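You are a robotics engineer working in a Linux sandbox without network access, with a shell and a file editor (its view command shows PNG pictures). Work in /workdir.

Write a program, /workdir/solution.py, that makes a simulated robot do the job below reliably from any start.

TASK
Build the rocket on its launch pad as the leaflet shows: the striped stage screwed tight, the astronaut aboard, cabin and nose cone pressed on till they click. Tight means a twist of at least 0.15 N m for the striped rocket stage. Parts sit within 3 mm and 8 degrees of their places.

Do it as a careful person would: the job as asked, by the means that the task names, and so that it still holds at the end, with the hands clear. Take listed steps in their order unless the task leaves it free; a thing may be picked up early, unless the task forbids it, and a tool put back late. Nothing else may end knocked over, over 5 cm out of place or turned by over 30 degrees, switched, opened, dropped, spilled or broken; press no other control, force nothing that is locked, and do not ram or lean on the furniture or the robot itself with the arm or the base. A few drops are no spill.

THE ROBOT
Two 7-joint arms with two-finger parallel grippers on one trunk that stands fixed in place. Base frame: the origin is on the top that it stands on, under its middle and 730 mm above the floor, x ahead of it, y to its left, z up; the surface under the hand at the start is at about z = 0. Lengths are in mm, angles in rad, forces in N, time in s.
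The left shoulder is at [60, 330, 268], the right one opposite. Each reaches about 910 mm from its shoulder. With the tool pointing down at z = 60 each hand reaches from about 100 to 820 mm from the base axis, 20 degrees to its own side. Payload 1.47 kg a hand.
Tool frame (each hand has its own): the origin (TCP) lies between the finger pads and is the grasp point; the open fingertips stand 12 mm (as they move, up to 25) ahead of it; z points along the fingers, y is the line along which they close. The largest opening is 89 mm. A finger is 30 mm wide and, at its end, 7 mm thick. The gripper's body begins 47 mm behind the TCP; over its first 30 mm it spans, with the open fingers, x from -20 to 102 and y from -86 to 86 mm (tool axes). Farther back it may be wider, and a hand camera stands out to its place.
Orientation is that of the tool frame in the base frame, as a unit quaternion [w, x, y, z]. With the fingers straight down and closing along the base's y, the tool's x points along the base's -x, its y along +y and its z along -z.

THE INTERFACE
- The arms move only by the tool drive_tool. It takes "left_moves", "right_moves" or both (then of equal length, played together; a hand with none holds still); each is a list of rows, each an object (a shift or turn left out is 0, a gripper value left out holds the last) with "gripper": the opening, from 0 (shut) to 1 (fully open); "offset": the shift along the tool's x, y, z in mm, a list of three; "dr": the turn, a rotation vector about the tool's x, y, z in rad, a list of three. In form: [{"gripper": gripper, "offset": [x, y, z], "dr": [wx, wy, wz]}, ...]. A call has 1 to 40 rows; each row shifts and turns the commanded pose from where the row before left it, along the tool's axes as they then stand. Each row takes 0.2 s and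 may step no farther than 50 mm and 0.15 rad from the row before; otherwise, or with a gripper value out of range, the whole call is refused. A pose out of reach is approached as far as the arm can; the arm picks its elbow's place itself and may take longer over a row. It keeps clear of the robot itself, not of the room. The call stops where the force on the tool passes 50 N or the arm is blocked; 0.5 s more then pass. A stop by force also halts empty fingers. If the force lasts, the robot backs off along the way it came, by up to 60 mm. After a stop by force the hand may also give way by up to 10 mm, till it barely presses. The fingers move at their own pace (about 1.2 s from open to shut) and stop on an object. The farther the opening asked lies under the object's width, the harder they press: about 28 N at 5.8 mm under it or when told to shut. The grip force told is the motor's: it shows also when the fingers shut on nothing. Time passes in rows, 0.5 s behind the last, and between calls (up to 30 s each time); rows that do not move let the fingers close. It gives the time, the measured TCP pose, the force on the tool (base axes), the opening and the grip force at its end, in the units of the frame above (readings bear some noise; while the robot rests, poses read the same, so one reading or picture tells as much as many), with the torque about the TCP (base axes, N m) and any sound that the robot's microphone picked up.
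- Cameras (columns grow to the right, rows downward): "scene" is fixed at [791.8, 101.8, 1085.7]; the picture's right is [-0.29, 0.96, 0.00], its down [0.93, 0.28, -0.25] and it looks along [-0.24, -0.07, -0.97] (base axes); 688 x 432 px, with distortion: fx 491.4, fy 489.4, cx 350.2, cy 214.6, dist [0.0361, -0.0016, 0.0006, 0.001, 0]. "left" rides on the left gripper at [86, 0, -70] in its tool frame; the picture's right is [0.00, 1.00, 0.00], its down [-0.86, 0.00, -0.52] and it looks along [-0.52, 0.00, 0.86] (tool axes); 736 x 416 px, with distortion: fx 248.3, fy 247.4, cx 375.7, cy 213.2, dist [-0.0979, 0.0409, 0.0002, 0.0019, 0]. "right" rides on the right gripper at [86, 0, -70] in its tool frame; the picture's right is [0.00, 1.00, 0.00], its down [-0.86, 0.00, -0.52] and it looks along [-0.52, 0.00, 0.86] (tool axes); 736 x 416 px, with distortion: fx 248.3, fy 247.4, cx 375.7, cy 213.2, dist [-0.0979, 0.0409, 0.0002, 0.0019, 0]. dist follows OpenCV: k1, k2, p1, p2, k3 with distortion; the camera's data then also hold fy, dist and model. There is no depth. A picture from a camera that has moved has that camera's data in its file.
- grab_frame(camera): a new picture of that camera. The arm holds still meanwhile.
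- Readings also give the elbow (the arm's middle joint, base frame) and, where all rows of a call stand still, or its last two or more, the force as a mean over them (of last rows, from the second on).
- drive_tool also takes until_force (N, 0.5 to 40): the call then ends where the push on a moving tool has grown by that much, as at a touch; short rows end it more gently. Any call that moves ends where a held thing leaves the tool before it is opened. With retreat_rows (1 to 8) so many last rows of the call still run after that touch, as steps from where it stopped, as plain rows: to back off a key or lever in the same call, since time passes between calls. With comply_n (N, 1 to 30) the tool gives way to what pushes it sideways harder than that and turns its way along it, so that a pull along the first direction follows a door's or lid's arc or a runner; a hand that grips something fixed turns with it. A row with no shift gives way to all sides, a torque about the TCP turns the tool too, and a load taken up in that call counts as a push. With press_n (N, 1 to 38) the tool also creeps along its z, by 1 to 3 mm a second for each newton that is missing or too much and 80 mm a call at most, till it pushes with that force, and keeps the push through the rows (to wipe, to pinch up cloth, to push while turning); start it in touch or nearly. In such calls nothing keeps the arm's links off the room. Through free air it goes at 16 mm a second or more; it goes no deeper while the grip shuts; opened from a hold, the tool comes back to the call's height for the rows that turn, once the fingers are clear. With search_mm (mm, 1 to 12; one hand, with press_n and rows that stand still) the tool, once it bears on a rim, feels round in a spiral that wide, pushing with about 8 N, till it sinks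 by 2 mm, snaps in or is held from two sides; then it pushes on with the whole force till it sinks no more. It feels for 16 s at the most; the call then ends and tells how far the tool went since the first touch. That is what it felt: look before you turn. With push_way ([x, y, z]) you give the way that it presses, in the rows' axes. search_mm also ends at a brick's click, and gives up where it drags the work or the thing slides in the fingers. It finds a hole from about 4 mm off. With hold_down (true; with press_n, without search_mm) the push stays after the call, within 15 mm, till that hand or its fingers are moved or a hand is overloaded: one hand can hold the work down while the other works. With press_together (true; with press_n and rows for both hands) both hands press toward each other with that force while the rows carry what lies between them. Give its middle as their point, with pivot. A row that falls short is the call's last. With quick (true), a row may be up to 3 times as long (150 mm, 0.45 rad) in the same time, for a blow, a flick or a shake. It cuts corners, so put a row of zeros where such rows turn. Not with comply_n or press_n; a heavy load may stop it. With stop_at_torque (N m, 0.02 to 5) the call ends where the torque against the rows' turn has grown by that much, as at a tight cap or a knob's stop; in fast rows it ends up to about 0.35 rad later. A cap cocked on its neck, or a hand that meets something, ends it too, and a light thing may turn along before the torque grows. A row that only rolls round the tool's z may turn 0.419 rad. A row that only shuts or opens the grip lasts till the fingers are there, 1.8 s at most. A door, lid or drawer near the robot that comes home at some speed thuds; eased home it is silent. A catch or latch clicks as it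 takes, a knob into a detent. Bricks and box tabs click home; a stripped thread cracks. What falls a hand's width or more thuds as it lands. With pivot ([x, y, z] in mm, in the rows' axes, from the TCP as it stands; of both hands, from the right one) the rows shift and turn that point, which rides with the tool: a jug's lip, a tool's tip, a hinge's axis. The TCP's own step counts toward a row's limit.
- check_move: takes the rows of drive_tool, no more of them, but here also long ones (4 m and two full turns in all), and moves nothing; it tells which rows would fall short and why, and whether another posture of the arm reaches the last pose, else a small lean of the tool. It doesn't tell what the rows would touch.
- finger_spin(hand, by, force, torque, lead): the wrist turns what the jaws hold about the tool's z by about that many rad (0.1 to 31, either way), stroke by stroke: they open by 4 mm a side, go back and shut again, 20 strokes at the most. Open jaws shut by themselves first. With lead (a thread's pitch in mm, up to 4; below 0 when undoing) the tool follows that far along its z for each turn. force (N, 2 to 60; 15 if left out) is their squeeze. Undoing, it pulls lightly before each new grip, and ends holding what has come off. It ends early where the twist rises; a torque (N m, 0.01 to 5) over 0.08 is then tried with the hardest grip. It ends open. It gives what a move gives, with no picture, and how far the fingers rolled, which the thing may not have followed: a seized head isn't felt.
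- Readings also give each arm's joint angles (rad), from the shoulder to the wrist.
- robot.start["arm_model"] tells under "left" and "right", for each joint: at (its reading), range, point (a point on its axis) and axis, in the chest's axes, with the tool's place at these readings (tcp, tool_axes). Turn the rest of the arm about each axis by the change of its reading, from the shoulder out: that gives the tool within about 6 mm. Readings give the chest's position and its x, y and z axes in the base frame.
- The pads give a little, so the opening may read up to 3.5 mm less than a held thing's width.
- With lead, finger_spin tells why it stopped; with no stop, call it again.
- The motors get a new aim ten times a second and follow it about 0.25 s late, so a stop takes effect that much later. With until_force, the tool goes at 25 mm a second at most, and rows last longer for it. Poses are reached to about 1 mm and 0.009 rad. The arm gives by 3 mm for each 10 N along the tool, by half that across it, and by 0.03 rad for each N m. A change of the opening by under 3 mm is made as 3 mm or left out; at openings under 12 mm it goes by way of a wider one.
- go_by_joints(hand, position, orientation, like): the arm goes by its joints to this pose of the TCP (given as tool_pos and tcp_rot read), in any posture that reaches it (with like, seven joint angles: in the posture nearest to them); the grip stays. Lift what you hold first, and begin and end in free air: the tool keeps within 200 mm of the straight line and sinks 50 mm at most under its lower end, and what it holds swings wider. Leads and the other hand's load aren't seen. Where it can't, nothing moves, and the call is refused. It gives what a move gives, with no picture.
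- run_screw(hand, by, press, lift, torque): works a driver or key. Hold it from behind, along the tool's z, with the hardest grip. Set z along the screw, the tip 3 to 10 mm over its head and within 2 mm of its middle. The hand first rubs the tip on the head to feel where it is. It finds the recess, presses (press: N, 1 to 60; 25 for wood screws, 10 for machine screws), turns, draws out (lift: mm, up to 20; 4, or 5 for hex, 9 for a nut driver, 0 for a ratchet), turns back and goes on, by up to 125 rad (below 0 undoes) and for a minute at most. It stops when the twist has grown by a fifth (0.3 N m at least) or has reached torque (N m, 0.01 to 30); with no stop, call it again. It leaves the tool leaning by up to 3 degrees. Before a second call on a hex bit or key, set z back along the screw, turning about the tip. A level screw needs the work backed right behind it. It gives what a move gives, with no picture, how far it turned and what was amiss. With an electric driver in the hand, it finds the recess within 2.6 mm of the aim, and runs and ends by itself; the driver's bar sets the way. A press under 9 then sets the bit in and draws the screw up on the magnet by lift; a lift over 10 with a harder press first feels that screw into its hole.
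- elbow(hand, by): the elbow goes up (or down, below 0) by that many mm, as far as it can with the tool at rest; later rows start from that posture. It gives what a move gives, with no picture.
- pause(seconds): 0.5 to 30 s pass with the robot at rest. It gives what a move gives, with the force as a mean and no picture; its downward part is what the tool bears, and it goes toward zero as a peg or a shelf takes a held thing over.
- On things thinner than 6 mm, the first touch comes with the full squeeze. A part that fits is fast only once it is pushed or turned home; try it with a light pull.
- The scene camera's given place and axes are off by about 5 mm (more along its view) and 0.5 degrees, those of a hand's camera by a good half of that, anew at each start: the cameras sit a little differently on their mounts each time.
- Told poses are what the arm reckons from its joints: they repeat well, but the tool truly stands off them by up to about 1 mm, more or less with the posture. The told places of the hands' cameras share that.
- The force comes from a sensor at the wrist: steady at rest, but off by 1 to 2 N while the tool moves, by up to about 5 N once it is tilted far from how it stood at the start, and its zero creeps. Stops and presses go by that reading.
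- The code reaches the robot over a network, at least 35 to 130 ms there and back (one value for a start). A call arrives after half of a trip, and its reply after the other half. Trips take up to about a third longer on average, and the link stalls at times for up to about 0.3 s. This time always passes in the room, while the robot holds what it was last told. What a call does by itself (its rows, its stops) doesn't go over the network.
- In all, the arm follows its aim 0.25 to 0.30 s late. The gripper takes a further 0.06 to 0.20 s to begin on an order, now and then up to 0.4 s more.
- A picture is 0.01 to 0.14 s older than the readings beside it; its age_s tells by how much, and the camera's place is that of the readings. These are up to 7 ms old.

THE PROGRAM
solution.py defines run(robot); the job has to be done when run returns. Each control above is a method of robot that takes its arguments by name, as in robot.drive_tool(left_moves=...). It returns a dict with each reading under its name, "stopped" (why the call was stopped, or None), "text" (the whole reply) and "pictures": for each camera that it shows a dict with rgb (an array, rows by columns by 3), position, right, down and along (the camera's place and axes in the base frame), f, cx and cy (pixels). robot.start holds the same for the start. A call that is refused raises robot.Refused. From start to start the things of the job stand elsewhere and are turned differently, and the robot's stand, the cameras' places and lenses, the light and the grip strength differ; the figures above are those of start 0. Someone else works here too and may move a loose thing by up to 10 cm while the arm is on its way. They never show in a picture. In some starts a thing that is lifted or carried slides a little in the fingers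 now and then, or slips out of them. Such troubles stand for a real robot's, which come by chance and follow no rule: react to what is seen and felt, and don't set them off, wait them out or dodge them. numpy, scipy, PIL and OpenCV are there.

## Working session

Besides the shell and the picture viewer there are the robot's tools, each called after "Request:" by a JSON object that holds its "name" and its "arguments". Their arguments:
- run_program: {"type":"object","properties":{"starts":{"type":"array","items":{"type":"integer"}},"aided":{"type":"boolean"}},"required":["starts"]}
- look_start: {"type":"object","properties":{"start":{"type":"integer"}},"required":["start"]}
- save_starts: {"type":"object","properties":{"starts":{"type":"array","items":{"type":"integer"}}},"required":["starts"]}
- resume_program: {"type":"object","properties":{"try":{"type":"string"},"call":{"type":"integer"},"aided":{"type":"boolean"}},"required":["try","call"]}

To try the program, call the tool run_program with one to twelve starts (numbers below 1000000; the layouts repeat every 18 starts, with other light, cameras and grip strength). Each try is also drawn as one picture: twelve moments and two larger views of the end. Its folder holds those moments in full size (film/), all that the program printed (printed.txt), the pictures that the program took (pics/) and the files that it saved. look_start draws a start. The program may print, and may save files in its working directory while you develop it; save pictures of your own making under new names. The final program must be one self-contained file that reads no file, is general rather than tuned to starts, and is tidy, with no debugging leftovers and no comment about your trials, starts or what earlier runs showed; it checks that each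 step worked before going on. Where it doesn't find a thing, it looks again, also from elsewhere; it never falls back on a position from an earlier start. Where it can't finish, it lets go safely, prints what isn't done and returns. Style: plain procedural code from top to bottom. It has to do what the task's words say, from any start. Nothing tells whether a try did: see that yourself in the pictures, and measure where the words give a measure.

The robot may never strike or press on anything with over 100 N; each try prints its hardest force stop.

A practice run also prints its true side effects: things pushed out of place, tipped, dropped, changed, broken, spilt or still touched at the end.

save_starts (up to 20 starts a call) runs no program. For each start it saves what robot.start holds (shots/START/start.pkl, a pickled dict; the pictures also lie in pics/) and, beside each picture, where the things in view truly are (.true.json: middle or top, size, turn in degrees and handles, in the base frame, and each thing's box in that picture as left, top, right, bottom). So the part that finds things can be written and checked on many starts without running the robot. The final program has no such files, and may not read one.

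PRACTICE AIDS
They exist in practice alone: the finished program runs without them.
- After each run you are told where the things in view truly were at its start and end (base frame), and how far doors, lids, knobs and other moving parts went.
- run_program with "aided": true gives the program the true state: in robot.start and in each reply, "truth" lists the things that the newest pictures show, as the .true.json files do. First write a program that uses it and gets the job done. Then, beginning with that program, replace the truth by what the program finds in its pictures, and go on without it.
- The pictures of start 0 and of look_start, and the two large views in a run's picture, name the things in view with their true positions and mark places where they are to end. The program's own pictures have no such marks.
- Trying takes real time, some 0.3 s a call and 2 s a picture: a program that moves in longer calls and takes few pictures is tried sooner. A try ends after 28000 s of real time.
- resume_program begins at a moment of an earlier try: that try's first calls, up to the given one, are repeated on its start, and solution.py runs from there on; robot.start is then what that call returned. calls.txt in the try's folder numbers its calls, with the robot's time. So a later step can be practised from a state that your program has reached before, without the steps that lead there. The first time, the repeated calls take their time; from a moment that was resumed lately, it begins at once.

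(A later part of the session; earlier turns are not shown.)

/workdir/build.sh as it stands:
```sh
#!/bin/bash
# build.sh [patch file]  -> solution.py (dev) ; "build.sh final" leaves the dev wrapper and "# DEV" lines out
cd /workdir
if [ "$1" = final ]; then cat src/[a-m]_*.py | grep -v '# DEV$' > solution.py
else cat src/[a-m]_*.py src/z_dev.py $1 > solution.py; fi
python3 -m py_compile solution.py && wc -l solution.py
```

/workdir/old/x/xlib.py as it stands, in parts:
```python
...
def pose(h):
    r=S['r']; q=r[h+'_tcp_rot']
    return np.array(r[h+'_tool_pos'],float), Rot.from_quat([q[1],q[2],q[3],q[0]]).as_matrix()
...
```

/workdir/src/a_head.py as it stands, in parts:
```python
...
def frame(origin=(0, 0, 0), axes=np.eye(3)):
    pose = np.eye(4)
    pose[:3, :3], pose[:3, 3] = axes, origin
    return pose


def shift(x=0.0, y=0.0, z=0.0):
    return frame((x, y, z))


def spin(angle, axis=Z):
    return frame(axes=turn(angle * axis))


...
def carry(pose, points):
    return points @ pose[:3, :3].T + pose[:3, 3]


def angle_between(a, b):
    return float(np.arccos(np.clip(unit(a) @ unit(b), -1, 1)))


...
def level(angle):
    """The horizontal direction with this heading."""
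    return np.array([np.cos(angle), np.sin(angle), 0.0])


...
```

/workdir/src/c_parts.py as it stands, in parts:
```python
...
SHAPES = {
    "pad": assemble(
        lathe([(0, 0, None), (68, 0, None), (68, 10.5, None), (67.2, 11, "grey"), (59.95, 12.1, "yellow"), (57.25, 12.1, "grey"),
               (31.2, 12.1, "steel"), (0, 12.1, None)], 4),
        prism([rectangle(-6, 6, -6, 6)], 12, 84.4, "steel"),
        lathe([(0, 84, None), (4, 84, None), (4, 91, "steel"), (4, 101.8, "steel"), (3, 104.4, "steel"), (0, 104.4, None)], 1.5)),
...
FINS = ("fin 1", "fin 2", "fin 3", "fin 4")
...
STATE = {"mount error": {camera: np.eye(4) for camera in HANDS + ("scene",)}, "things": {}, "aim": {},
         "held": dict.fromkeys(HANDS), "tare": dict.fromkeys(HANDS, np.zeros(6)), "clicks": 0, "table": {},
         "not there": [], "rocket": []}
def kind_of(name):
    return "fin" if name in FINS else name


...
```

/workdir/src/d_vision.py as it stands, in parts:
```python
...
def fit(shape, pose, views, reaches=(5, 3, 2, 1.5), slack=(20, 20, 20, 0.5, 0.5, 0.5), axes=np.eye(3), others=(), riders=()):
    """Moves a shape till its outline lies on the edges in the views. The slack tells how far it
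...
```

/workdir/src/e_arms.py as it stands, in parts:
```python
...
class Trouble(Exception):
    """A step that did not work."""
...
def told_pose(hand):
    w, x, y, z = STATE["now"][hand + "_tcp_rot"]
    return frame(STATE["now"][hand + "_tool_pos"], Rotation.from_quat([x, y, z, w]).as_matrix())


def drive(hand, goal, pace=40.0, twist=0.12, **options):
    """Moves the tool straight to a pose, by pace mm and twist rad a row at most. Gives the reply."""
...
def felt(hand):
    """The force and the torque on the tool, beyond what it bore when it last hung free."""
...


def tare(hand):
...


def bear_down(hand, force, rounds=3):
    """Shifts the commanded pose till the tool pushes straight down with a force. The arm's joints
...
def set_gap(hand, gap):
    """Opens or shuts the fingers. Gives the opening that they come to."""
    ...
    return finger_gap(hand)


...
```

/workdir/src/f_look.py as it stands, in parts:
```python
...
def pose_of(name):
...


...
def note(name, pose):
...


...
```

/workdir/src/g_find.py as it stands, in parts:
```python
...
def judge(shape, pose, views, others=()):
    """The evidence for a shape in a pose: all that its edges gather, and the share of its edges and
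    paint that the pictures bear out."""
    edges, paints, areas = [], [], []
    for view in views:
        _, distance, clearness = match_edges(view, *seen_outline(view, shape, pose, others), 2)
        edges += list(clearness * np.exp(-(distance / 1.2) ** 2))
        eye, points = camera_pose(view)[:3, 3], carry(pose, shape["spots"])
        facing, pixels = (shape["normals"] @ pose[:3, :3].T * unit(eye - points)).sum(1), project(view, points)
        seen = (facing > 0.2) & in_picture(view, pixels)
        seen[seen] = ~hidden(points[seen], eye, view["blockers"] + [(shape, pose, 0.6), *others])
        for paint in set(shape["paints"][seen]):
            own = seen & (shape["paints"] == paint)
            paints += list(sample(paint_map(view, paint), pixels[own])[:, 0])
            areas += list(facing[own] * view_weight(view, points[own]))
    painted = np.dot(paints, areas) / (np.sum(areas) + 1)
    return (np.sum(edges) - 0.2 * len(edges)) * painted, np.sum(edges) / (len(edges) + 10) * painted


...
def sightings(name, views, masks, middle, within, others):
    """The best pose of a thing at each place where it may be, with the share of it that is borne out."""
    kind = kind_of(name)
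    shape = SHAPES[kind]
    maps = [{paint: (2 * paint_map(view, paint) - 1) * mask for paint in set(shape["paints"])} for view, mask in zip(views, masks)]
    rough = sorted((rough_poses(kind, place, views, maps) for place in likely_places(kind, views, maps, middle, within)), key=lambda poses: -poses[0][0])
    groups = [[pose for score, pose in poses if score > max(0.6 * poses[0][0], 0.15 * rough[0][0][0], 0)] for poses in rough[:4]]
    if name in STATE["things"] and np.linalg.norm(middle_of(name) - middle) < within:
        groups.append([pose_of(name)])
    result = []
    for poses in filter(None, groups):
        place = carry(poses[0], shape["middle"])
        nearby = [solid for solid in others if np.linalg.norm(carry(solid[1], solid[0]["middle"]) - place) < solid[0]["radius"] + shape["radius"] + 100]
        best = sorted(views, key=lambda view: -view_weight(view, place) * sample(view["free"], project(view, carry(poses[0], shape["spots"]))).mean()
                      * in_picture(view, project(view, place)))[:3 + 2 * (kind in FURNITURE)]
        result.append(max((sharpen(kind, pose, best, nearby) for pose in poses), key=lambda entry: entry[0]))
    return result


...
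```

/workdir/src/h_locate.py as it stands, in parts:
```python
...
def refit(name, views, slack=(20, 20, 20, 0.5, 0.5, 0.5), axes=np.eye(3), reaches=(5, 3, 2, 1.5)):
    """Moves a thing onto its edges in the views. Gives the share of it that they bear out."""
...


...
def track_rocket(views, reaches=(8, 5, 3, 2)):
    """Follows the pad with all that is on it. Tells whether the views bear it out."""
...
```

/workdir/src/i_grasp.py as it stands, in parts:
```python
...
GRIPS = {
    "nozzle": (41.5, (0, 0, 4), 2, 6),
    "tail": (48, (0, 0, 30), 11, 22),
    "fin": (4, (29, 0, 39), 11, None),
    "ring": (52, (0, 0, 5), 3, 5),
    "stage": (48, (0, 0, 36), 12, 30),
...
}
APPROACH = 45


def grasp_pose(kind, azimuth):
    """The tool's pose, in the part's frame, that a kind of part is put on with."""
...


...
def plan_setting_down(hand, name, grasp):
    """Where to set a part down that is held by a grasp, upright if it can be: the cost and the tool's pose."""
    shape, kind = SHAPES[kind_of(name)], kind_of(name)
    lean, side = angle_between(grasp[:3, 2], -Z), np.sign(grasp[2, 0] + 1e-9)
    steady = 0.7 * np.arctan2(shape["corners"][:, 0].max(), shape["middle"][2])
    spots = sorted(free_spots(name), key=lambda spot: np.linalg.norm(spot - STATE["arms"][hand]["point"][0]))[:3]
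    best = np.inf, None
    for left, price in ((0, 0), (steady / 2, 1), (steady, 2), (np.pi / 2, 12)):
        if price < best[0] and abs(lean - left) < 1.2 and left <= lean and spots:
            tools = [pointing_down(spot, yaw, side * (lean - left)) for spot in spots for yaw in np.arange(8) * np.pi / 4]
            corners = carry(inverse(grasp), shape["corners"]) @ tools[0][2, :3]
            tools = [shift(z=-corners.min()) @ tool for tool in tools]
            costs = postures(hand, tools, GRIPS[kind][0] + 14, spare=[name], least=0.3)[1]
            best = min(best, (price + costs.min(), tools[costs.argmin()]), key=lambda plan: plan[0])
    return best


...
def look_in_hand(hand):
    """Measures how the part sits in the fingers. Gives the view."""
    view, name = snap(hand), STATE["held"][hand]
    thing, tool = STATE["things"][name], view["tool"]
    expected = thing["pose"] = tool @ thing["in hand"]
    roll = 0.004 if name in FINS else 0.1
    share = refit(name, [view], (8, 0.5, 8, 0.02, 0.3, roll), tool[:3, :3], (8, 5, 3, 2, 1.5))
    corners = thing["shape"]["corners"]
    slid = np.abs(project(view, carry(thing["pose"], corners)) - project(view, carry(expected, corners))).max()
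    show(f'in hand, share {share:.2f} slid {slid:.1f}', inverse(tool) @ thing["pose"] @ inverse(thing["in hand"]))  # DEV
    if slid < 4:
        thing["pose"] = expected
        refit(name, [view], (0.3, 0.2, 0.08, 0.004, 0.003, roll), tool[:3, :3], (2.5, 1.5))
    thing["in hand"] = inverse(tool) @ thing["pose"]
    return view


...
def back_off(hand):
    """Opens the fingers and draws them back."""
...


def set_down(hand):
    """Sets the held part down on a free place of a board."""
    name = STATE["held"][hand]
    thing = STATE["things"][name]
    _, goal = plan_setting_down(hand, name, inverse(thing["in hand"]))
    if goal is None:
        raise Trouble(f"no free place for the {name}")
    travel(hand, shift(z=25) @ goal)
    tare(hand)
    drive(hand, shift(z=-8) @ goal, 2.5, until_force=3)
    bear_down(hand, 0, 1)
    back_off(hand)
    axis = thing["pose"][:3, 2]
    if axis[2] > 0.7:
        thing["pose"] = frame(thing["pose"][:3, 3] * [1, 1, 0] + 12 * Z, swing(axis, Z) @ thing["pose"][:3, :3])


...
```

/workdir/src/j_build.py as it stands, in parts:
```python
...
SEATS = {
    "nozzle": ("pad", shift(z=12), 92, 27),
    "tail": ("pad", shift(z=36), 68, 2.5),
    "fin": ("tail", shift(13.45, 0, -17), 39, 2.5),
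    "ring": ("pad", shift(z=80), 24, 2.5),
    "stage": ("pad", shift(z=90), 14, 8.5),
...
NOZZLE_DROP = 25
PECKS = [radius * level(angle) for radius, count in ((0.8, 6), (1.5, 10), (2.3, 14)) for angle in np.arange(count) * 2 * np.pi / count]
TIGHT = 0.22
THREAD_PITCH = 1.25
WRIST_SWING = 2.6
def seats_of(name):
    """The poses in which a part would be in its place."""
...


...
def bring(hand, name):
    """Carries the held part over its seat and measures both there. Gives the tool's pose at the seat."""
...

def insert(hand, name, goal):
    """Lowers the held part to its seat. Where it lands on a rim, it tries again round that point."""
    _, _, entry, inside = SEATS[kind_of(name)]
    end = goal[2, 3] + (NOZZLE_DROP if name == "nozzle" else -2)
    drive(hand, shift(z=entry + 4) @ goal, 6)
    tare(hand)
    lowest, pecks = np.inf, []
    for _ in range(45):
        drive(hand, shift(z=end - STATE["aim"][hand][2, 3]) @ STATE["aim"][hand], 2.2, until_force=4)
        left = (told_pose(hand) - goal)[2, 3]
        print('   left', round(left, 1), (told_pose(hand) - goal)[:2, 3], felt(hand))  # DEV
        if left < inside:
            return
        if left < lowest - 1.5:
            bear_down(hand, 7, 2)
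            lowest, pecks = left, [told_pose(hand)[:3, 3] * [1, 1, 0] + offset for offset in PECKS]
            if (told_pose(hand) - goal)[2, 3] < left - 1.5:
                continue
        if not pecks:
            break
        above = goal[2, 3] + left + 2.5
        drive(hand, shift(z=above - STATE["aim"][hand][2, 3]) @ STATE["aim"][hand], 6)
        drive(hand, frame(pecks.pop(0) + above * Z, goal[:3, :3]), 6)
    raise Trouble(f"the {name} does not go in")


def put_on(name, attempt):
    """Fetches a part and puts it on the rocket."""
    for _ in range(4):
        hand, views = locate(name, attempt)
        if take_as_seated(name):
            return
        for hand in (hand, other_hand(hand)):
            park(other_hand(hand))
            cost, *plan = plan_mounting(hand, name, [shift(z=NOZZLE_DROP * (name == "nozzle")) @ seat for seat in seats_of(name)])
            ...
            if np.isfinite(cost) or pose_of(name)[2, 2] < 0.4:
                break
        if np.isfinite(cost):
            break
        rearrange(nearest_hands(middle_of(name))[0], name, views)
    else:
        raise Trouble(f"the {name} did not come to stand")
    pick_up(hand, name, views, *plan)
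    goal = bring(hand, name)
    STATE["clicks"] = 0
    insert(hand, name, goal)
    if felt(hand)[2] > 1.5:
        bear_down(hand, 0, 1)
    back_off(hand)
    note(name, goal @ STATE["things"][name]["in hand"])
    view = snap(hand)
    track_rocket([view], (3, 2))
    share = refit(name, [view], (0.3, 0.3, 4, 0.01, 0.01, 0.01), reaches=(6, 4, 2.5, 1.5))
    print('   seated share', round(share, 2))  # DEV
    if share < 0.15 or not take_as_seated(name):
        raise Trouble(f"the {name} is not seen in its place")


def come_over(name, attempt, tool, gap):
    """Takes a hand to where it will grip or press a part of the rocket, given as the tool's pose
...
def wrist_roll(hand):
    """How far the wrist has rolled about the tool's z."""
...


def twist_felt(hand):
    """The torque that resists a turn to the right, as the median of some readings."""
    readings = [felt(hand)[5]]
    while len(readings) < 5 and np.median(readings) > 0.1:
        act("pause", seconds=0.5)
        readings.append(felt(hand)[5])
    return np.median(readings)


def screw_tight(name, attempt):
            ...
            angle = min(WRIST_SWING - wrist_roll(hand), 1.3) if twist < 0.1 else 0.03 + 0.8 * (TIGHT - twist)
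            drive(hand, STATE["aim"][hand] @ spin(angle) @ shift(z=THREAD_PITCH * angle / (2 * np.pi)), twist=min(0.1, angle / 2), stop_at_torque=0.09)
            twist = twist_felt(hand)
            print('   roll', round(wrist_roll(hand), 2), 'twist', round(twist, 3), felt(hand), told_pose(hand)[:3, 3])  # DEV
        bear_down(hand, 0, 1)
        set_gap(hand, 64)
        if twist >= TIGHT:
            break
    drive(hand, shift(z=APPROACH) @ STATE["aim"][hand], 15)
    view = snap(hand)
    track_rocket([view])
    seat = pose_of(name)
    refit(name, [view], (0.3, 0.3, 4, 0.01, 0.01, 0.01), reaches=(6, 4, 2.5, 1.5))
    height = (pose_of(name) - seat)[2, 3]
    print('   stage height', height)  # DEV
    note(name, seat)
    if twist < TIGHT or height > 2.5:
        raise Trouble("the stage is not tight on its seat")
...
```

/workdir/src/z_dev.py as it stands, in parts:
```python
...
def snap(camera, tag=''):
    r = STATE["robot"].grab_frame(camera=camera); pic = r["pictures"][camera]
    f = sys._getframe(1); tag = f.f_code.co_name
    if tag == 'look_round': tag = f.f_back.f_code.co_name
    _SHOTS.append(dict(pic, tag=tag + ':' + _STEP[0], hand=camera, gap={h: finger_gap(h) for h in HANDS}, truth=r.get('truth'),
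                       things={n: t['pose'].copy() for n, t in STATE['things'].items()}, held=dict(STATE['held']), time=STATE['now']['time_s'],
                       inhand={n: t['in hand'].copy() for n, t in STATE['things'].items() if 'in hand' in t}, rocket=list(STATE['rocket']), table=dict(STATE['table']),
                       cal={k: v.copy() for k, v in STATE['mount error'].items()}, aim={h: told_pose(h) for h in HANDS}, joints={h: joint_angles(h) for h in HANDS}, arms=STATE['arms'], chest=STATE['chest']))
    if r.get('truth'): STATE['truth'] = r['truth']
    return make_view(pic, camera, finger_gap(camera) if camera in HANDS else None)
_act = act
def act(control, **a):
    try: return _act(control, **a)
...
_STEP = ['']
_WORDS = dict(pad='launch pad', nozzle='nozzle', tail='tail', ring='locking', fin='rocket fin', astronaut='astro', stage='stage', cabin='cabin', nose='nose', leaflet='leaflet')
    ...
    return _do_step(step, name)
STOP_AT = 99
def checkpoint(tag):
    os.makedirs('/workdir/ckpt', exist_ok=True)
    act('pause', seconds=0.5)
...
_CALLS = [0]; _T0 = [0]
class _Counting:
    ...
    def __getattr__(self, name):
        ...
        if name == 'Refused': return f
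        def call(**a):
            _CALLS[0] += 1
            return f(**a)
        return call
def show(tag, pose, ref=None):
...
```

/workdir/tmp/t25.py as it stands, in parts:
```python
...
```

View /workdir/tmp/a.png

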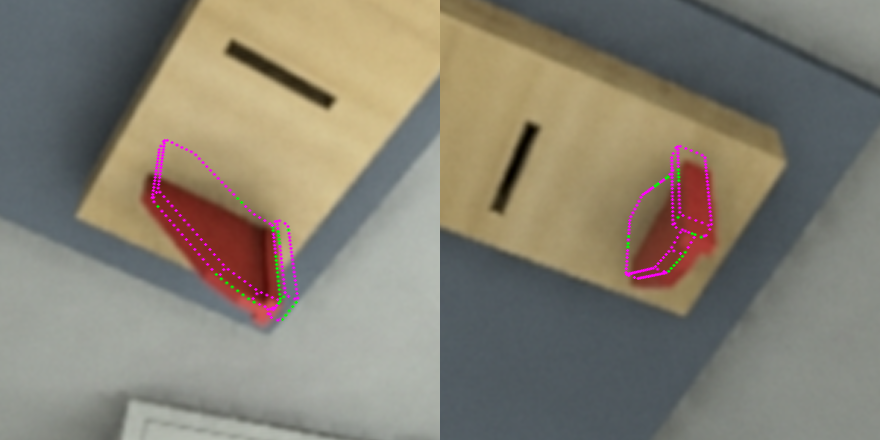

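```bash
cd /workdir; cp -r src old/src_b; python3 - <<'EOF'
import re
def sub(path, old, new):
    s=open(path).read(); assert s.count(old)==1,(path,old,s.count(old)); open(path,'w').write(s.replace(old,new))
sub('src/g_find.py','''        for paint in set(shape["paints"][seen]):
            own = seen & (shape["paints"] == paint)
''','''        facing *= np.where(shape["paints"] == "white", np.clip(shape["normals"] @ pose[2, :3], 0.25, 1), 1)
        for paint in set(shape["paints"][seen]):
            own = seen & (shape["paints"] == paint)
''')
sub('src/g_find.py','''        groups.append([pose_of(name)])
''','''        groups.append([pose_of(name), fit(shape, pose_of(name), views, (12, 8, 5), (10, 10, 0.1, 0.002, 0.002, 0.02), others=others)])
''')
sub('src/i_grasp.py','''    roll = 0.004 if name in FINS else 0.1
    share = refit(name, [view], (8, 0.5, 8, 0.02, 0.3, roll), tool[:3, :3], (8, 5, 3, 2, 1.5))
''','''    ahead, roll = (0.1, 0.004) if name in FINS else (8, 0.1)
    share = refit(name, [view], (ahead, 0.5, 8, 0.02, 0.3, roll), tool[:3, :3], (8, 5, 3, 2, 1.5))
''')
s=open('src/j_build.py').read()
a=s.index('def insert('); b=s.index('def put_on(')
s=s[:a]+'''def likeliest_offset(misses, doubt):
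    """Where to try next, beside the goal: near it, but away from the offsets that missed."""
    chance = (1 + (OFFSETS ** 2).sum(1) / doubt ** 2) ** -2
    for miss in misses:
        chance *= 1 - 0.85 * np.exp(-((OFFSETS - miss) ** 2).sum(1) / 0.3)
    return OFFSETS[chance.argmax()]


def lower(hand, height, pace, force):
    """Moves the tool down to a height, or till it touches with a force. Tells whether it touched."""
    return bool(drive(hand, shift(z=height - STATE["aim"][hand][2, 3]) @ STATE["aim"][hand], pace, until_force=force)["stopped"])


def insert(hand, name, goal, doubt):
    """Lowers the held part to its seat. Where it lands on a rim, it lifts it and tries beside that
    point. Tells whether the part is in."""
    _, _, entry, inside = SEATS[kind_of(name)]
    end = goal[2, 3] + (NOZZLE_DROP if name == "nozzle" else -2)
    drive(hand, shift(z=entry + 5) @ goal, 6)
    tare(hand)
    lowest, misses, force = np.inf, [], 4
    for _ in range(14):
        if not lower(hand, max(end, STATE["aim"][hand][2, 3] - 8), 1.3, force):
            lower(hand, end, 2.2, 4)
        *aside, left = (told_pose(hand) - goal)[:3, 3]
        print('   left', round(left, 1), np.array(aside), felt(hand))  # DEV
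        if left < inside:
            return True
        if left < lowest - 1.5:
            lowest, misses, force = left, [], 8
        else:
            misses.append(aside)
            twist = (0, 0.04, -0.04, 0, 0.08, -0.08)[len(misses) % 6] * (name == "tail")
            drive(hand, shift(*likeliest_offset(misses, doubt), left + 3) @ goal @ spin(twist), 6)
            force = 4
    drive(hand, shift(z=goal[2, 3] + entry + 14 - STATE["aim"][hand][2, 3]) @ STATE["aim"][hand], 3)
    return False


'''+s[b:]
s=s.replace('''PECKS = [radius * level(angle) for radius, count in ((0.8, 6), (1.5, 10), (2.3, 14)) for angle in np.arange(count) * 2 * np.pi / count]
TIGHT = 0.22
''','''OFFSETS = np.array(list(itertools.product(np.arange(-3, 3.1, 0.2), repeat=2)))
TIGHT = 0.21
''')
old=s[s.index('    goal = bring(hand, name)\n'):s.index('    view = snap(hand)\n    track_rocket([view], (3, 2))')]
s=s.replace(old,'''    STATE["clicks"] = 0
    if not any(insert(hand, name, bring(hand, name), doubt) for doubt in (1.0, 1.8, 3.0)):
        raise Trouble(f"the {name} does not go in")
    if felt(hand)[2] > 1.5:
        bear_down(hand, 0, 1)
    back_off(hand)
    if name == "nozzle":
        note(name, shift(z=(seats_of(name)[0] - pose_of(name))[2, 3]) @ pose_of(name))
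''')
a=s.index('def twist_felt('); b=s.index('    drive(hand, shift(z=APPROACH) @ STATE["aim"][hand], 15)\n    view')
s=s[:a]+'''def screw_on(hand, angle, **options):
    """Turns the tool to the right, following the thread. Tells whether it was stopped."""
    return bool(drive(hand, STATE["aim"][hand] @ spin(angle) @ shift(z=THREAD_PITCH * angle / (2 * np.pi)), twist=0.1, **options)["stopped"])


def run_down(hand):
    """Turns the gripped stage till it resists or the wrist's swing is used up. Tells whether it resists."""
    for angle in [(WRIST_SWING - wrist_roll(hand)) / 4] * 4:
        bear_down(hand, 14, 2)
        stopped = angle > 0 and screw_on(hand, angle, stop_at_torque=0.09)
        print('   roll', round(wrist_roll(hand), 2), stopped, felt(hand), told_pose(hand)[:3, 3])  # DEV
        if stopped:
            return True
    return False


def tighten(hand):
    """Turns the gripped stage in small steps while it resists. Gives the torque that it came to."""
    bear_down(hand, 20)
    torques = [0.0] * 4
    while len(torques) < 30 and wrist_roll(hand) < WRIST_SWING + 0.3:
        screw_on(hand, 0.025)
        torques.append(felt(hand)[5])
        print('   tighten', round(wrist_roll(hand), 2), felt(hand), told_pose(hand)[:3, 3])  # DEV
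        if np.median(torques[-5:]) >= TIGHT or len(torques) > 12 and np.median(torques[-7:]) < 0.06:
            break
    return np.median(torques[-5:])


def screw_tight(name, attempt):
    """Turns the stage down the stud, stroke by stroke, till it resists with the torque TIGHT."""
    hand, goal = come_over(name, attempt, grasp_pose(name, 0), 64)
    drive(hand, goal, 10, until_force=6)
    twist = 0.0
    for _ in range(8):
        for _ in range(2):
            drive(hand, STATE["aim"][hand] @ spin(max(-WRIST_SWING - wrist_roll(hand), -3)), twist=0.4)
        if not track_rocket([snap(hand)], (5, 3, 2)):
            raise Trouble("the rocket has moved")
        show('stage from tool', pose_of(name), STATE["aim"][hand])  # DEV
        drive(hand, frame((pose_of(name) @ grasp_pose(name, 0))[:3, 3], STATE["aim"][hand][:3, :3]), 3)
        tare(hand)
        if abs(set_gap(hand, 0) - GRIPS[name][0]) > 3:
            raise Trouble("the fingers missed the stage")
        if twist > 0.1 or run_down(hand):
            twist = tighten(hand)
        bear_down(hand, 0, 1)
        set_gap(hand, 64)
        if twist >= TIGHT:
            break
'''+s[b:]
open('src/j_build.py','w').write(s)

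# dev: time limit, truth watch
sub('src/z_dev.py','''        def call(**a):
            _CALLS[0] += 1
''','''        def call(**a):
            _CALLS[0] += 1
            if _time.time() - _T0[0] > LIMIT: raise RuntimeError('dev time limit')
''')
sub('src/z_dev.py','STOP_AT = 99\n','STOP_AT = 99\nLIMIT = 2400\n')
sub('src/z_dev.py','''    if r.get('truth'): STATE['truth'] = r['truth']
''','''    if r.get('truth'): STATE['truth'] = r['truth']; _watch(r['truth'], camera)
''')
sub('src/z_dev.py','_act = act\n','''_LAST = {}
def _watch(truth, camera):
    for t in truth:
        if 'centre' not in t: continue
        c = np.array(t['centre'], float); key = t['name']
        if 'fin' in key and 'board' not in key: continue
        if key in _LAST and np.linalg.norm(c - _LAST[key]) > 4 and _WORDS.get(kind_of(_STEP[0]), '?') not in key: print('TRUTH moved', key, _LAST[key], c, 'at', STATE['now']['time_s'], 'step', _STEP[0])
        _LAST[key] = c
    n = STATE['held'].get(camera)
    if n:
        T = [t for t in truth if _WORDS[kind_of(n)] in t['name']]
        if T:
            p = told_pose(camera) @ STATE['things'][n]['in hand']; m = carry(p, SHAPES[kind_of(n)]['middle'])
            t = min(T, key=lambda t: np.linalg.norm(m - t['centre'])); d = told_pose(camera)[:3, :3].T @ (t['centre'] - m); dt = t['tilt'] - np.degrees(np.arccos(np.clip(p[2, 2], -1, 1)))
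            print('TRUTH slid' if np.linalg.norm(d) > 2.5 or abs(dt) > 3 else '   truth in hand', n, d.round(1), 'dtilt', round(dt, 1))
_act = act
''')
EOF
python3 tmp/t25.py | tail -24 | head -4; cat tmp/all15.sh; cat tmp/t15.py
```

```text
expected [382.65 185.15  42.82] [380.0, 188.0, 43.0] 83.0 83.66779977500663
   41.0 0.3 [369.22 183.29  32.47] 118.87566447968663
   77.4 0.43 [380.23 188.26  43.75] 82.41424761415702
   (0, 0) 37.0 0.28 [380.52 187.24  46.14] 83.93907387698451
cd /workdir; export OMP_NUM_THREADS=1
python3 tmp/t15.py 18 19 20 21 22 23 24 25 26 > tmp/o1.txt 2>&1 & python3 tmp/t15.py 27 28 29 30 31 32 33 34 35 > tmp/o2.txt 2>&1; wait; cat tmp/o1.txt tmp/o2.txt
src=open('/workdir/tmp/t11.py').read();exec(src[:src.index("if __name__")])
import os
DEBUG=bool(os.environ.get('D'))
def add(name,pose): STATE['things'][name]=dict(kind=kind_of(name),shape=SHAPES[kind_of(name)],pose=pose)
for s in map(int,sys.argv[1:]):
    STATE['things'].clear();sh=load(f'01[67]_start{s}');T=truths(s);gauge_table(sh);line=[];t0=time.time();add('stand',np.eye(4))
    for names in (('leaflet',),('fin board','hull board'),('pad',),None,('nozzle',),('stage','tail'),('cabin','ring'),('nose',),('astronaut',)):
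        if names is None:
            calibrate([n for n in FURNITURE[1:] if n in STATE['things']],sh,(8,5,3,2,1.5))
            if DEBUG: print({k:np.r_[v[:3,3],turn_vector(v[:3,:3])*1000] for k,v in STATE['mount error'].items()})
            for k,n in enumerate(FINS): add(n,pose_of('fin board')@shift(-84.6,-65+50*k,13))
            continue
        found=search(names,sh,np.array([420.,0,0]),680)
        for name in names:
            tr=[t for t in T if t[0]==name][0]
            if DEBUG: print('   true',name,tr[2]['centre'],tr[2]['tilt'])
            if name not in found: line.append(f'{name}: NONE!!');continue
            q,p=found[name];add(name,p);S=SHAPES[name]
            d=np.linalg.norm((carry(p,S['middle'])-tr[2]['centre'])[:2])
            tilt=np.degrees(np.arccos(p[2,2]))-tr[2]['tilt']
            yaw=np.degrees(wrap(heading(p[:3,0])-np.radians(tr[2]['yaw']),LOOKS[name][1] or 1e-9)) if name in FURNITURE else tilt
            line.append(f"{name[:4]} {q:.2f} {d:.0f}/{yaw:.0f}"+('!!' if d>12 else '?' if abs(yaw)>20 else ''))
    print(s,' | '.join(line),f'{time.time()-t0:.0f}s',flush=True)
```

```bash
cd /workdir; cat > tmp/ed.py <<'EOF'
def sub(path, old, new):
    path='/workdir/src/'+path if '/' not in path else path
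    s=open(path).read(); assert s.count(old)==1,(path,old,s.count(old)); open(path,'w').write(s.replace(old,new))
def between_marks(path, a, b, new):
    path='/workdir/src/'+path
    s=open(path).read(); i=s.index(a); j=s.index(b,i) if b else len(s); open(path,'w').write(s[:i]+new+s[j:])
EOF
python3 - <<'EOF'
exec(open('/workdir/tmp/ed.py').read())
sub('i_grasp.py','''    lean, side = angle_between(grasp[:3, 2], -Z), np.sign(grasp[2, 0] + 1e-9)
    steady = 0.7 * np.arctan2(shape["corners"][:, 0].max(), shape["middle"][2])
''','''    standing = FIN_STANCE @ grasp if name in FINS else grasp
    lean, side = angle_between(standing[:3, 2], -Z), np.sign(standing[2, 0] + 1e-9)
    steady = 0.1 if name in FINS else 0.7 * np.arctan2(shape["corners"][:, 0].max(), shape["middle"][2])
''')
sub('i_grasp.py','''APPROACH = 45
''','''APPROACH = 45
FIN_STANCE = spin(-0.58, Y)  # a loose fin stands on its tip and the foot of its rib
''')
sub('i_grasp.py','    if axis[2] > 0.7:\n','    if axis[2] > 0.7 and name not in FINS:\n')
EOF
bash build.sh; bash tmp/all15.sh
```

```text
1829 solution.py
18 leaf 0.29 3/-0 | fin  0.23 3/0 | hull 0.27 2/-0 | pad 0.20 2/-17 | nozz 0.56 1/1 | stag 0.47 1/1 | tail 0.39 3/6 | cabi 0.34 2/0 | ring 0.53 1/5 | nose 0.53 2/-1 | astr 0.41 2/1 16s
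19 leaf 0.36 14/3!! | fin  0.26 0/-0 | hull 0.29 4/0 | pad 0.25 2/-11 | nozz 0.63 0/1 | stag 0.49 0/1 | tail 0.50 0/1 | cabi 0.41 1/2 | ring 0.64 0/2 | nose 0.50 2/-5 | astr 0.35 1/1 14s
20 leaf 0.42 25/-5!! | fin  0.32 1/0 | hull 0.37 2/-0 | pad 0.26 1/0 | nozz 0.50 3/131? | stag 0.56 1/4 | tail 0.42 1/2 | cabi 0.51 1/2 | ring 0.65 1/1 | nose 0.61 1/1 | astr 0.34 0/1 13s
21 leaf 0.30 7/0 | fin  0.33 2/-0 | hull 0.39 1/0 | pad 0.32 2/-8 | nozz 0.64 1/0 | stag 0.60 0/1 | tail 0.51 1/180? | cabi 0.21 7/-4 | ring 0.63 0/3 | nose 0.40 1/-8 | astr 0.36 1/1 15s
22 leaf 0.30 1/1 | fin  0.28 2/0 | hull 0.28 4/-0 | pad 0.21 4/7 | nozz 0.58 1/-0 | stag 0.46 1/1 | tail 0.49 1/180? | cabi 0.24 3/6 | ring 0.62 2/2 | nose 0.28 1/-12 | astr 0.34 1/1 21s
23 leaf 0.32 16/4!! | fin  0.29 4/-0 | hull 0.30 2/-0 | pad 0.31 3/-0 | nozz 0.35 3/15 | stag 0.37 11/2 | tail 0.34 5/8 | cabi 0.16 1/91? | ring 0.46 1/4 | nose 0.45 1/-1 | astr 0.22 2/0 26s
24 leaf 0.37 15/4!! | fin  0.33 1/0 | hull 0.30 1/1 | pad 0.30 2/-0 | nozz 0.44 3/-8 | stag 0.63 2/1 | tail 0.45 2/0 | cabi 0.26 6/-6 | ring 0.66 0/1 | nose 0.62 0/-1 | astr 0.43 1/1 20s
25 leaf 0.35 4/2 | fin  0.31 4/0 | hull 0.29 4/-0 | pad 0.22 3/33? | nozz 0.46 0/0 | stag 0.37 5/20 | tail 0.29 0/2 | cabi 0.32 1/2 | ring 0.40 1/4 | nose 0.42 3/1 | astr 0.36 3/9 24s
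26 leaf 0.38 4/0 | fin  0.30 3/-0 | hull 0.29 3/-0 | pad 0.28 4/4 | nozz 0.59 1/1 | stag 0.56 1/0 | tail 0.53 1/0 | cabi 0.26 1/9 | ring 0.60 1/1 | nose 0.54 1/-1 | astr 0.40 1/1 23s
27 leaf 0.32 1/0 | fin  0.29 0/-0 | hull 0.32 5/0 | pad 0.20 2/8 | nozz 0.52 2/17 | stag 0.48 4/12 | tail 0.44 2/0 | cabi 0.23 4/10 | ring 0.64 2/4 | nose 0.42 1/-1 | astr 0.17 2/3 16s
28 leaf 0.40 6/1 | fin  0.34 1/-1 | hull 0.32 3/-0 | pad 0.31 4/-2 | nozz 0.55 1/1 | stag 0.53 1/-0 | tail 0.48 1/179? | cabi 0.31 2/6 | ring 0.61 1/0 | nose 0.63 0/-0 | astr 0.35 0/1 18s
29 leaf 0.24 8/-3 | fin  0.38 3/0 | hull 0.33 2/0 | pad 0.30 3/-4 | nozz 0.39 3/-14 | stag 0.49 2/3 | tail 0.48 2/2 | cabi 0.41 2/2 | ring 0.55 3/1 | nose 0.52 2/0 | astr 0.35 3/2 19s
30 leaf 0.33 6/0 | fin  0.28 3/-0 | hull 0.29 4/1 | pad 0.27 5/-9 | nozz 0.51 1/2 | stag 0.56 6/11 | tail 0.37 1/-0 | cabi 0.22 4/-3 | ring 0.62 0/2 | nose 0.71 1/-3 | astr 0.34 1/1 18s
31 leaf 0.25 14/2!! | fin  0.19 1/-0 | hull 0.24 3/-1 | pad 0.26 4/1 | nozz 0.52 3/16 | stag 0.41 3/-14 | tail 0.52 4/-0 | cabi 0.24 7/-16 | ring 0.67 3/1 | nose 0.38 3/-13 | astr 0.36 1/1 25s
32 leaf 0.15 22/-3!! | fin  0.40 1/0 | hull 0.32 1/0 | pad 0.32 2/2 | nozz 0.38 6/79? | stag 0.54 0/2 | tail 0.35 7/167? | cabi 0.32 2/-1 | ring 0.56 3/1 | nose 0.69 2/-0 | astr 0.36 1/1 22s
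33 leaf 0.29 3/-2 | fin  0.30 4/0 | hull 0.33 1/-1 | pad 0.24 2/31? | nozz 0.47 2/17 | stag 0.41 4/0 | tail 0.53 2/0 | cabi 0.14 8/3 | ring 0.59 2/1 | nose 0.46 5/-1 | astr 0.38 3/0 23s
34 leaf 0.26 3/0 | fin  0.26 5/0 | hull 0.25 7/-0 | pad 0.20 4/16 | nozz 0.54 4/1 | stag 0.30 3/14 | tail 0.38 4/178? | cabi 0.29 4/8 | ring 0.49 4/3 | nose 0.52 2/-1 | astr 0.37 2/1 24s
35 leaf 0.27 2/-3 | fin  0.30 3/0 | hull 0.37 1/-0 | pad 0.29 1/-5 | nozz 0.55 1/3 | stag 0.46 4/19 | tail 0.49 1/1 | cabi 0.23 2/3 | ring 0.65 1/1 | nose 0.53 1/0 | astr 0.44 2/2 19s
```

Request:
{"name": "run_program", "arguments": {"starts": [22,23], "aided": true}}

```text
start 22: the program ran to its end; ended at 1611 s after 1003 calls; force stops 0; side effects: none; picture: runs/020_start22/film.png
truly, at the start (base frame, mm): launch pad middle [421.0, -41.0, 52.0], turned 7.0 degrees; rocket nozzle middle [388.0, -250.0, 20.0], turned -145.0 degrees; slotted tail section middle [541.0, -355.0, 34.0], turned -113.0 degrees; locking ring middle [634.0, -102.0, 5.0], turned -31.0 degrees; rocket fin middle [587.0, 174.0, 43.0], turned 93.0 degrees; rocket fin middle [537.0, 171.0, 43.0], turned 93.0 degrees; rocket fin middle [487.0, 168.0, 43.0], turned 93.0 degrees; rocket fin middle [437.0, 166.0, 43.0], turned 93.0 degrees; astronaut figure middle [335.0, 164.0, 23.0], turned 118.0 degrees; striped rocket stage middle [535.0, -197.0, 29.0], turned 26.0 degrees; rocket cabin middle [541.0, 5.0, 20.0], turned 74.0 degrees; nose cone middle [580.0, 418.0, 20.0], turned 20.0 degrees; fin board middle [519.0, 231.0, 17.0], turned 93.0 degrees; toy rocket leaflet middle [183.0, -36.0, 133.0], turned 93.0 degrees; hull board middle [491.0, -379.0, 6.0], turned 92.0 degrees; green lead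 plug middle [281.0, 452.0, 7.0], turned 90.0 degrees
truly, at the end (base frame, mm): launch pad middle [419.0, -41.0, 52.0], turned 7.0 degrees; rocket nozzle middle [419.0, -41.0, 24.0], turned -179.0 degrees; slotted tail section middle [419.0, -40.0, 58.0], turned -83.0 degrees; locking ring middle [420.0, -40.0, 85.0], turned -23.0 degrees; rocket fin middle [415.0, -5.0, 49.0], turned 97.0 degrees; rocket fin middle [383.0, -44.0, 49.0], turned -173.0 degrees; rocket fin middle [454.0, -36.0, 49.0], turned 7.0 degrees; rocket fin middle [423.0, -76.0, 49.0], turned -83.0 degrees; astronaut figure middle [335.0, 164.0, 23.0], turned 118.0 degrees; striped rocket stage middle [419.0, -41.0, 118.0], turned 29.0 degrees; rocket cabin middle [594.0, 292.0, 32.0], turned -93.0 degrees; nose cone middle [580.0, 418.0, 20.0], turned 20.0 degrees; fin board middle [518.0, 231.0, 17.0], turned 93.0 degrees; toy rocket leaflet middle [187.0, -38.0, 133.0], turned 95.0 degrees; hull board middle [491.0, -379.0, 6.0], turned 92.0 degrees
 lead plug [281. 528.   7.] [281. 452.   7.] at 156.9 step tail
TRUTH moved green lead plug [281. 452.   7.] [281. 528.   7.] at 156.9 step tail
TRUTH moved green lead plug [281. 528.   7.] [281. 452.   7.] at 190.6 step fin 1
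TRUTH slid fin 1 [ 1.  -0.1  5.4] dtilt 4.0
TRUTH slid fin 1 [0.9 0.3 5.6] dtilt 4.0
TRUTH slid fin 2 [1.9 0.5 5.5] dtilt 6.0
TRUTH slid fin 2 [1.7 0.5 5.5] dtilt 7.0
TRUTH slid fin 2 [ 0.7 -0.2  4.8] dtilt 7.0
put_on fin 2: the fin 2 does not go in
TRUTH moved green lead plug [281. 452.   7.] [281. 528.   7.] at 431.9 step fin 2
TRUTH moved green lead plug [281. 528.   7.] [281. 452.   7.] at 434.6 step fin 2
TRUTH moved green lead plug [281. 452.   7.] [281. 528.   7.] at 440.1 step fin 2
TRUTH moved green lead plug [281. 528.   7.] [281. 452.   7.] at 446.2 step fin 2
TRUTH moved green lead plug [281. 452.   7.] [281. 528.   7.] at 446.2 step fin 2
TRUTH slid fin 2 [ 0.3 -0.4  3.8] dtilt 2.0
TRUTH moved green lead plug [281. 528.   7.] [281. 452.   7.] at 469.0 step fin 3
TRUTH slid fin 3 [ 1.6 -0.   5.6] dtilt 6.0
TRUTH slid fin 3 [1.7 1.  6.3] dtilt 7.0
TRUTH slid fin 3 [1.9 0.5 5.9] dtilt 6.0
put_on fin 3: the fin 3 does not go in
TRUTH moved green lead plug [281. 452.   7.] [281. 528.   7.] at 634.9 step fin 3
TRUTH moved green lead plug [281. 528.   7.] [281. 452.   7.] at 637.5 step fin 3
TRUTH moved green lead plug [281. 452.   7.] [281. 528.   7.] at 643.4 step fin 3
TRUTH moved green lead plug [281. 528.   7.] [281. 452.   7.] at 649.4 step fin 3
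TRUTH moved green lead plug [281. 452.   7.] [281. 528.   7.] at 649.4 step fin 3
TRUTH slid fin 3 [ 0.2 -0.4  2.6] dtilt 1.0
TRUTH slid fin 3 [0.9 0.2 3.4] dtilt 1.0
TRUTH moved green lead plug [281. 528.   7.] [281. 452.   7.] at 733.4 step fin 4
TRUTH slid fin 4 [ 1.3 -0.1  4.4] dtilt 4.0
TRUTH moved green lead plug [281. 452.   7.] [281. 528.   7.] at 817.9 step stage
TRUTH moved green lead plug [281. 528.   7.] [281. 452.   7.] at 823.2 step stage
TRUTH moved green lead plug [281. 452.   7.] [281. 528.   7.] at 1041.3 step cabin
TRUTH moved green lead plug [281. 528.   7.] [281. 452.   7.] at 1044.7 step cabin
put_on cabin: the launch pad could not be measured
put_on cabin: the cabin is no longer where it was
put_on cabin: the cabin did not come to stand
put_on cabin: the cabin did not come to stand
put_on cabin: the cabin did not come to stand
Not done: put_on cabin, press_home cabin, put_on astronaut, put_on nose, press_home nose
real 2254 cpu 218 pictures 156 sim 1611.2

start 23: the program ran to its end; ended at 891 s after 575 calls; force stops 0; side effects: none; picture: runs/020_start23/film.png
truly, at the start (base frame, mm): launch pad middle [470.0, -37.0, 52.0], turned -162.0 degrees; rocket nozzle middle [604.0, -232.0, 24.0], turned -33.0 degrees; slotted tail section middle [365.0, -388.0, 34.0], turned 24.0 degrees; locking ring middle [495.0, -383.0, 17.0], turned -82.0 degrees; rocket fin middle [543.0, 238.0, 43.0], turned 92.0 degrees; rocket fin middle [493.0, 236.0, 43.0], turned 92.0 degrees; rocket fin middle [443.0, 235.0, 43.0], turned 92.0 degrees; rocket fin middle [393.0, 233.0, 43.0], turned 92.0 degrees; astronaut figure middle [658.0, 213.0, 23.0], turned -35.0 degrees; striped rocket stage middle [464.0, -481.0, 34.0],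 turned 134.0 degrees; rocket cabin middle [392.0, 143.0, 20.0], turned -132.0 degrees; nose cone middle [495.0, 77.0, 20.0], turned -91.0 degrees; fin board middle [476.0, 297.0, 17.0], turned 92.0 degrees; hull board middle [504.0, -333.0, 6.0], turned 90.0 degrees; toy rocket leaflet middle [182.0, -25.0, 133.0], turned 87.0 degrees
truly, at the end (base frame, mm): launch pad middle [470.0, -37.0, 52.0], turned -161.0 degrees; rocket nozzle middle [470.0, -36.0, 24.0], turned 7.0 degrees; slotted tail section middle [470.0, -36.0, 58.0], turned 109.0 degrees; locking ring middle [470.0, -37.0, 85.0], turned -46.0 degrees; rocket fin middle [459.0, -2.0, 49.0], turned 109.0 degrees; rocket fin middle [436.0, -48.0, 49.0], turned -161.0 degrees; rocket fin middle [504.0, -25.0, 49.0], turned 19.0 degrees; rocket fin middle [482.0, -70.0, 49.0], turned -71.0 degrees; astronaut figure middle [658.0, 213.0, 23.0], turned -35.0 degrees; striped rocket stage middle [470.0, -37.0, 118.0], turned -125.0 degrees; rocket cabin middle [392.0, 143.0, 20.0], turned -132.0 degrees; nose cone middle [495.0, 77.0, 20.0], turned -91.0 degrees; hull board middle [504.0, -333.0, 6.0], turned 90.0 degrees; toy rocket leaflet middle [200.0, -25.0, 133.0], turned 91.0 degrees; fin board middle [476.0, 297.0, 17.0], turned 92.0 degrees
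green lead plug [281. 578.   7.] [281. 502.   7.] at 799.0 step cabin
TRUTH moved green lead plug [281. 502.   7.] [281. 578.   7.] at 804.1 step cabin
TRUTH moved green lead plug [281. 578.   7.] [281. 502.   7.] at 804.1 step cabin
TRUTH moved green lead plug [281. 502.   7.] [281. 578.   7.] at 817.3 step cabin
TRUTH moved green lead plug [281. 578.   7.] [281. 502.   7.] at 819.1 step cabin
TRUTH moved green lead plug [281. 502.   7.] [281. 578.   7.] at 819.1 step cabin
TRUTH moved green lead plug [281. 578.   7.] [281. 502.   7.] at 824.5 step cabin
TRUTH moved green lead plug [281. 502.   7.] [281. 578.   7.] at 824.5 step cabin
TRUTH moved green lead plug [281. 578.   7.] [281. 502.   7.] at 827.4 step cabin
TRUTH moved green lead plug [281. 502.   7.] [281. 578.   7.] at 827.4 step cabin
TRUTH moved green lead plug [281. 578.   7.] [281. 502.   7.] at 829.3 step cabin
TRUTH moved green lead plug [281. 502.   7.] [281. 578.   7.] at 829.3 step cabin
put_on cabin: the cabin is not to be found
TRUTH moved green lead plug [281. 578.   7.] [281. 502.   7.] at 838.6 step cabin
TRUTH moved green lead plug [281. 502.   7.] [281. 578.   7.] at 845.3 step cabin
TRUTH moved green lead plug [281. 578.   7.] [281. 502.   7.] at 848.5 step cabin
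TRUTH moved green lead plug [281. 502.   7.] [281. 578.   7.] at 851.7 step cabin
TRUTH moved green lead plug [281. 578.   7.] [281. 502.   7.] at 852.9 step cabin
TRUTH moved green lead plug [281. 502.   7.] [281. 578.   7.] at 857.8 step cabin
TRUTH moved green lead plug [281. 578.   7.] [281. 502.   7.] at 857.8 step cabin
TRUTH moved green lead plug [281. 502.   7.] [281. 578.   7.] at 870.1 step cabin
TRUTH moved green lead plug [281. 578.   7.] [281. 502.   7.] at 871.9 step cabin
TRUTH moved green lead plug [281. 502.   7.] [281. 578.   7.] at 871.9 step cabin
TRUTH moved green lead plug [281. 578.   7.] [281. 502.   7.] at 876.5 step cabin
TRUTH moved green lead plug [281. 502.   7.] [281. 578.   7.] at 876.5 step cabin
TRUTH moved green lead plug [281. 578.   7.] [281. 502.   7.] at 879.4 step cabin
TRUTH moved green lead plug [281. 502.   7.] [281. 578.   7.] at 879.4 step cabin
TRUTH moved green lead plug [281. 578.   7.] [281. 502.   7.] at 881.3 step cabin
TRUTH moved green lead plug [281. 502.   7.] [281. 578.   7.] at 881.3 step cabin
put_on cabin: the cabin is not to be found
Not done: put_on cabin, press_home cabin, put_on astronaut, put_on nose, press_home nose
real 1238 cpu 95 pictures 159 sim 891.1
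```

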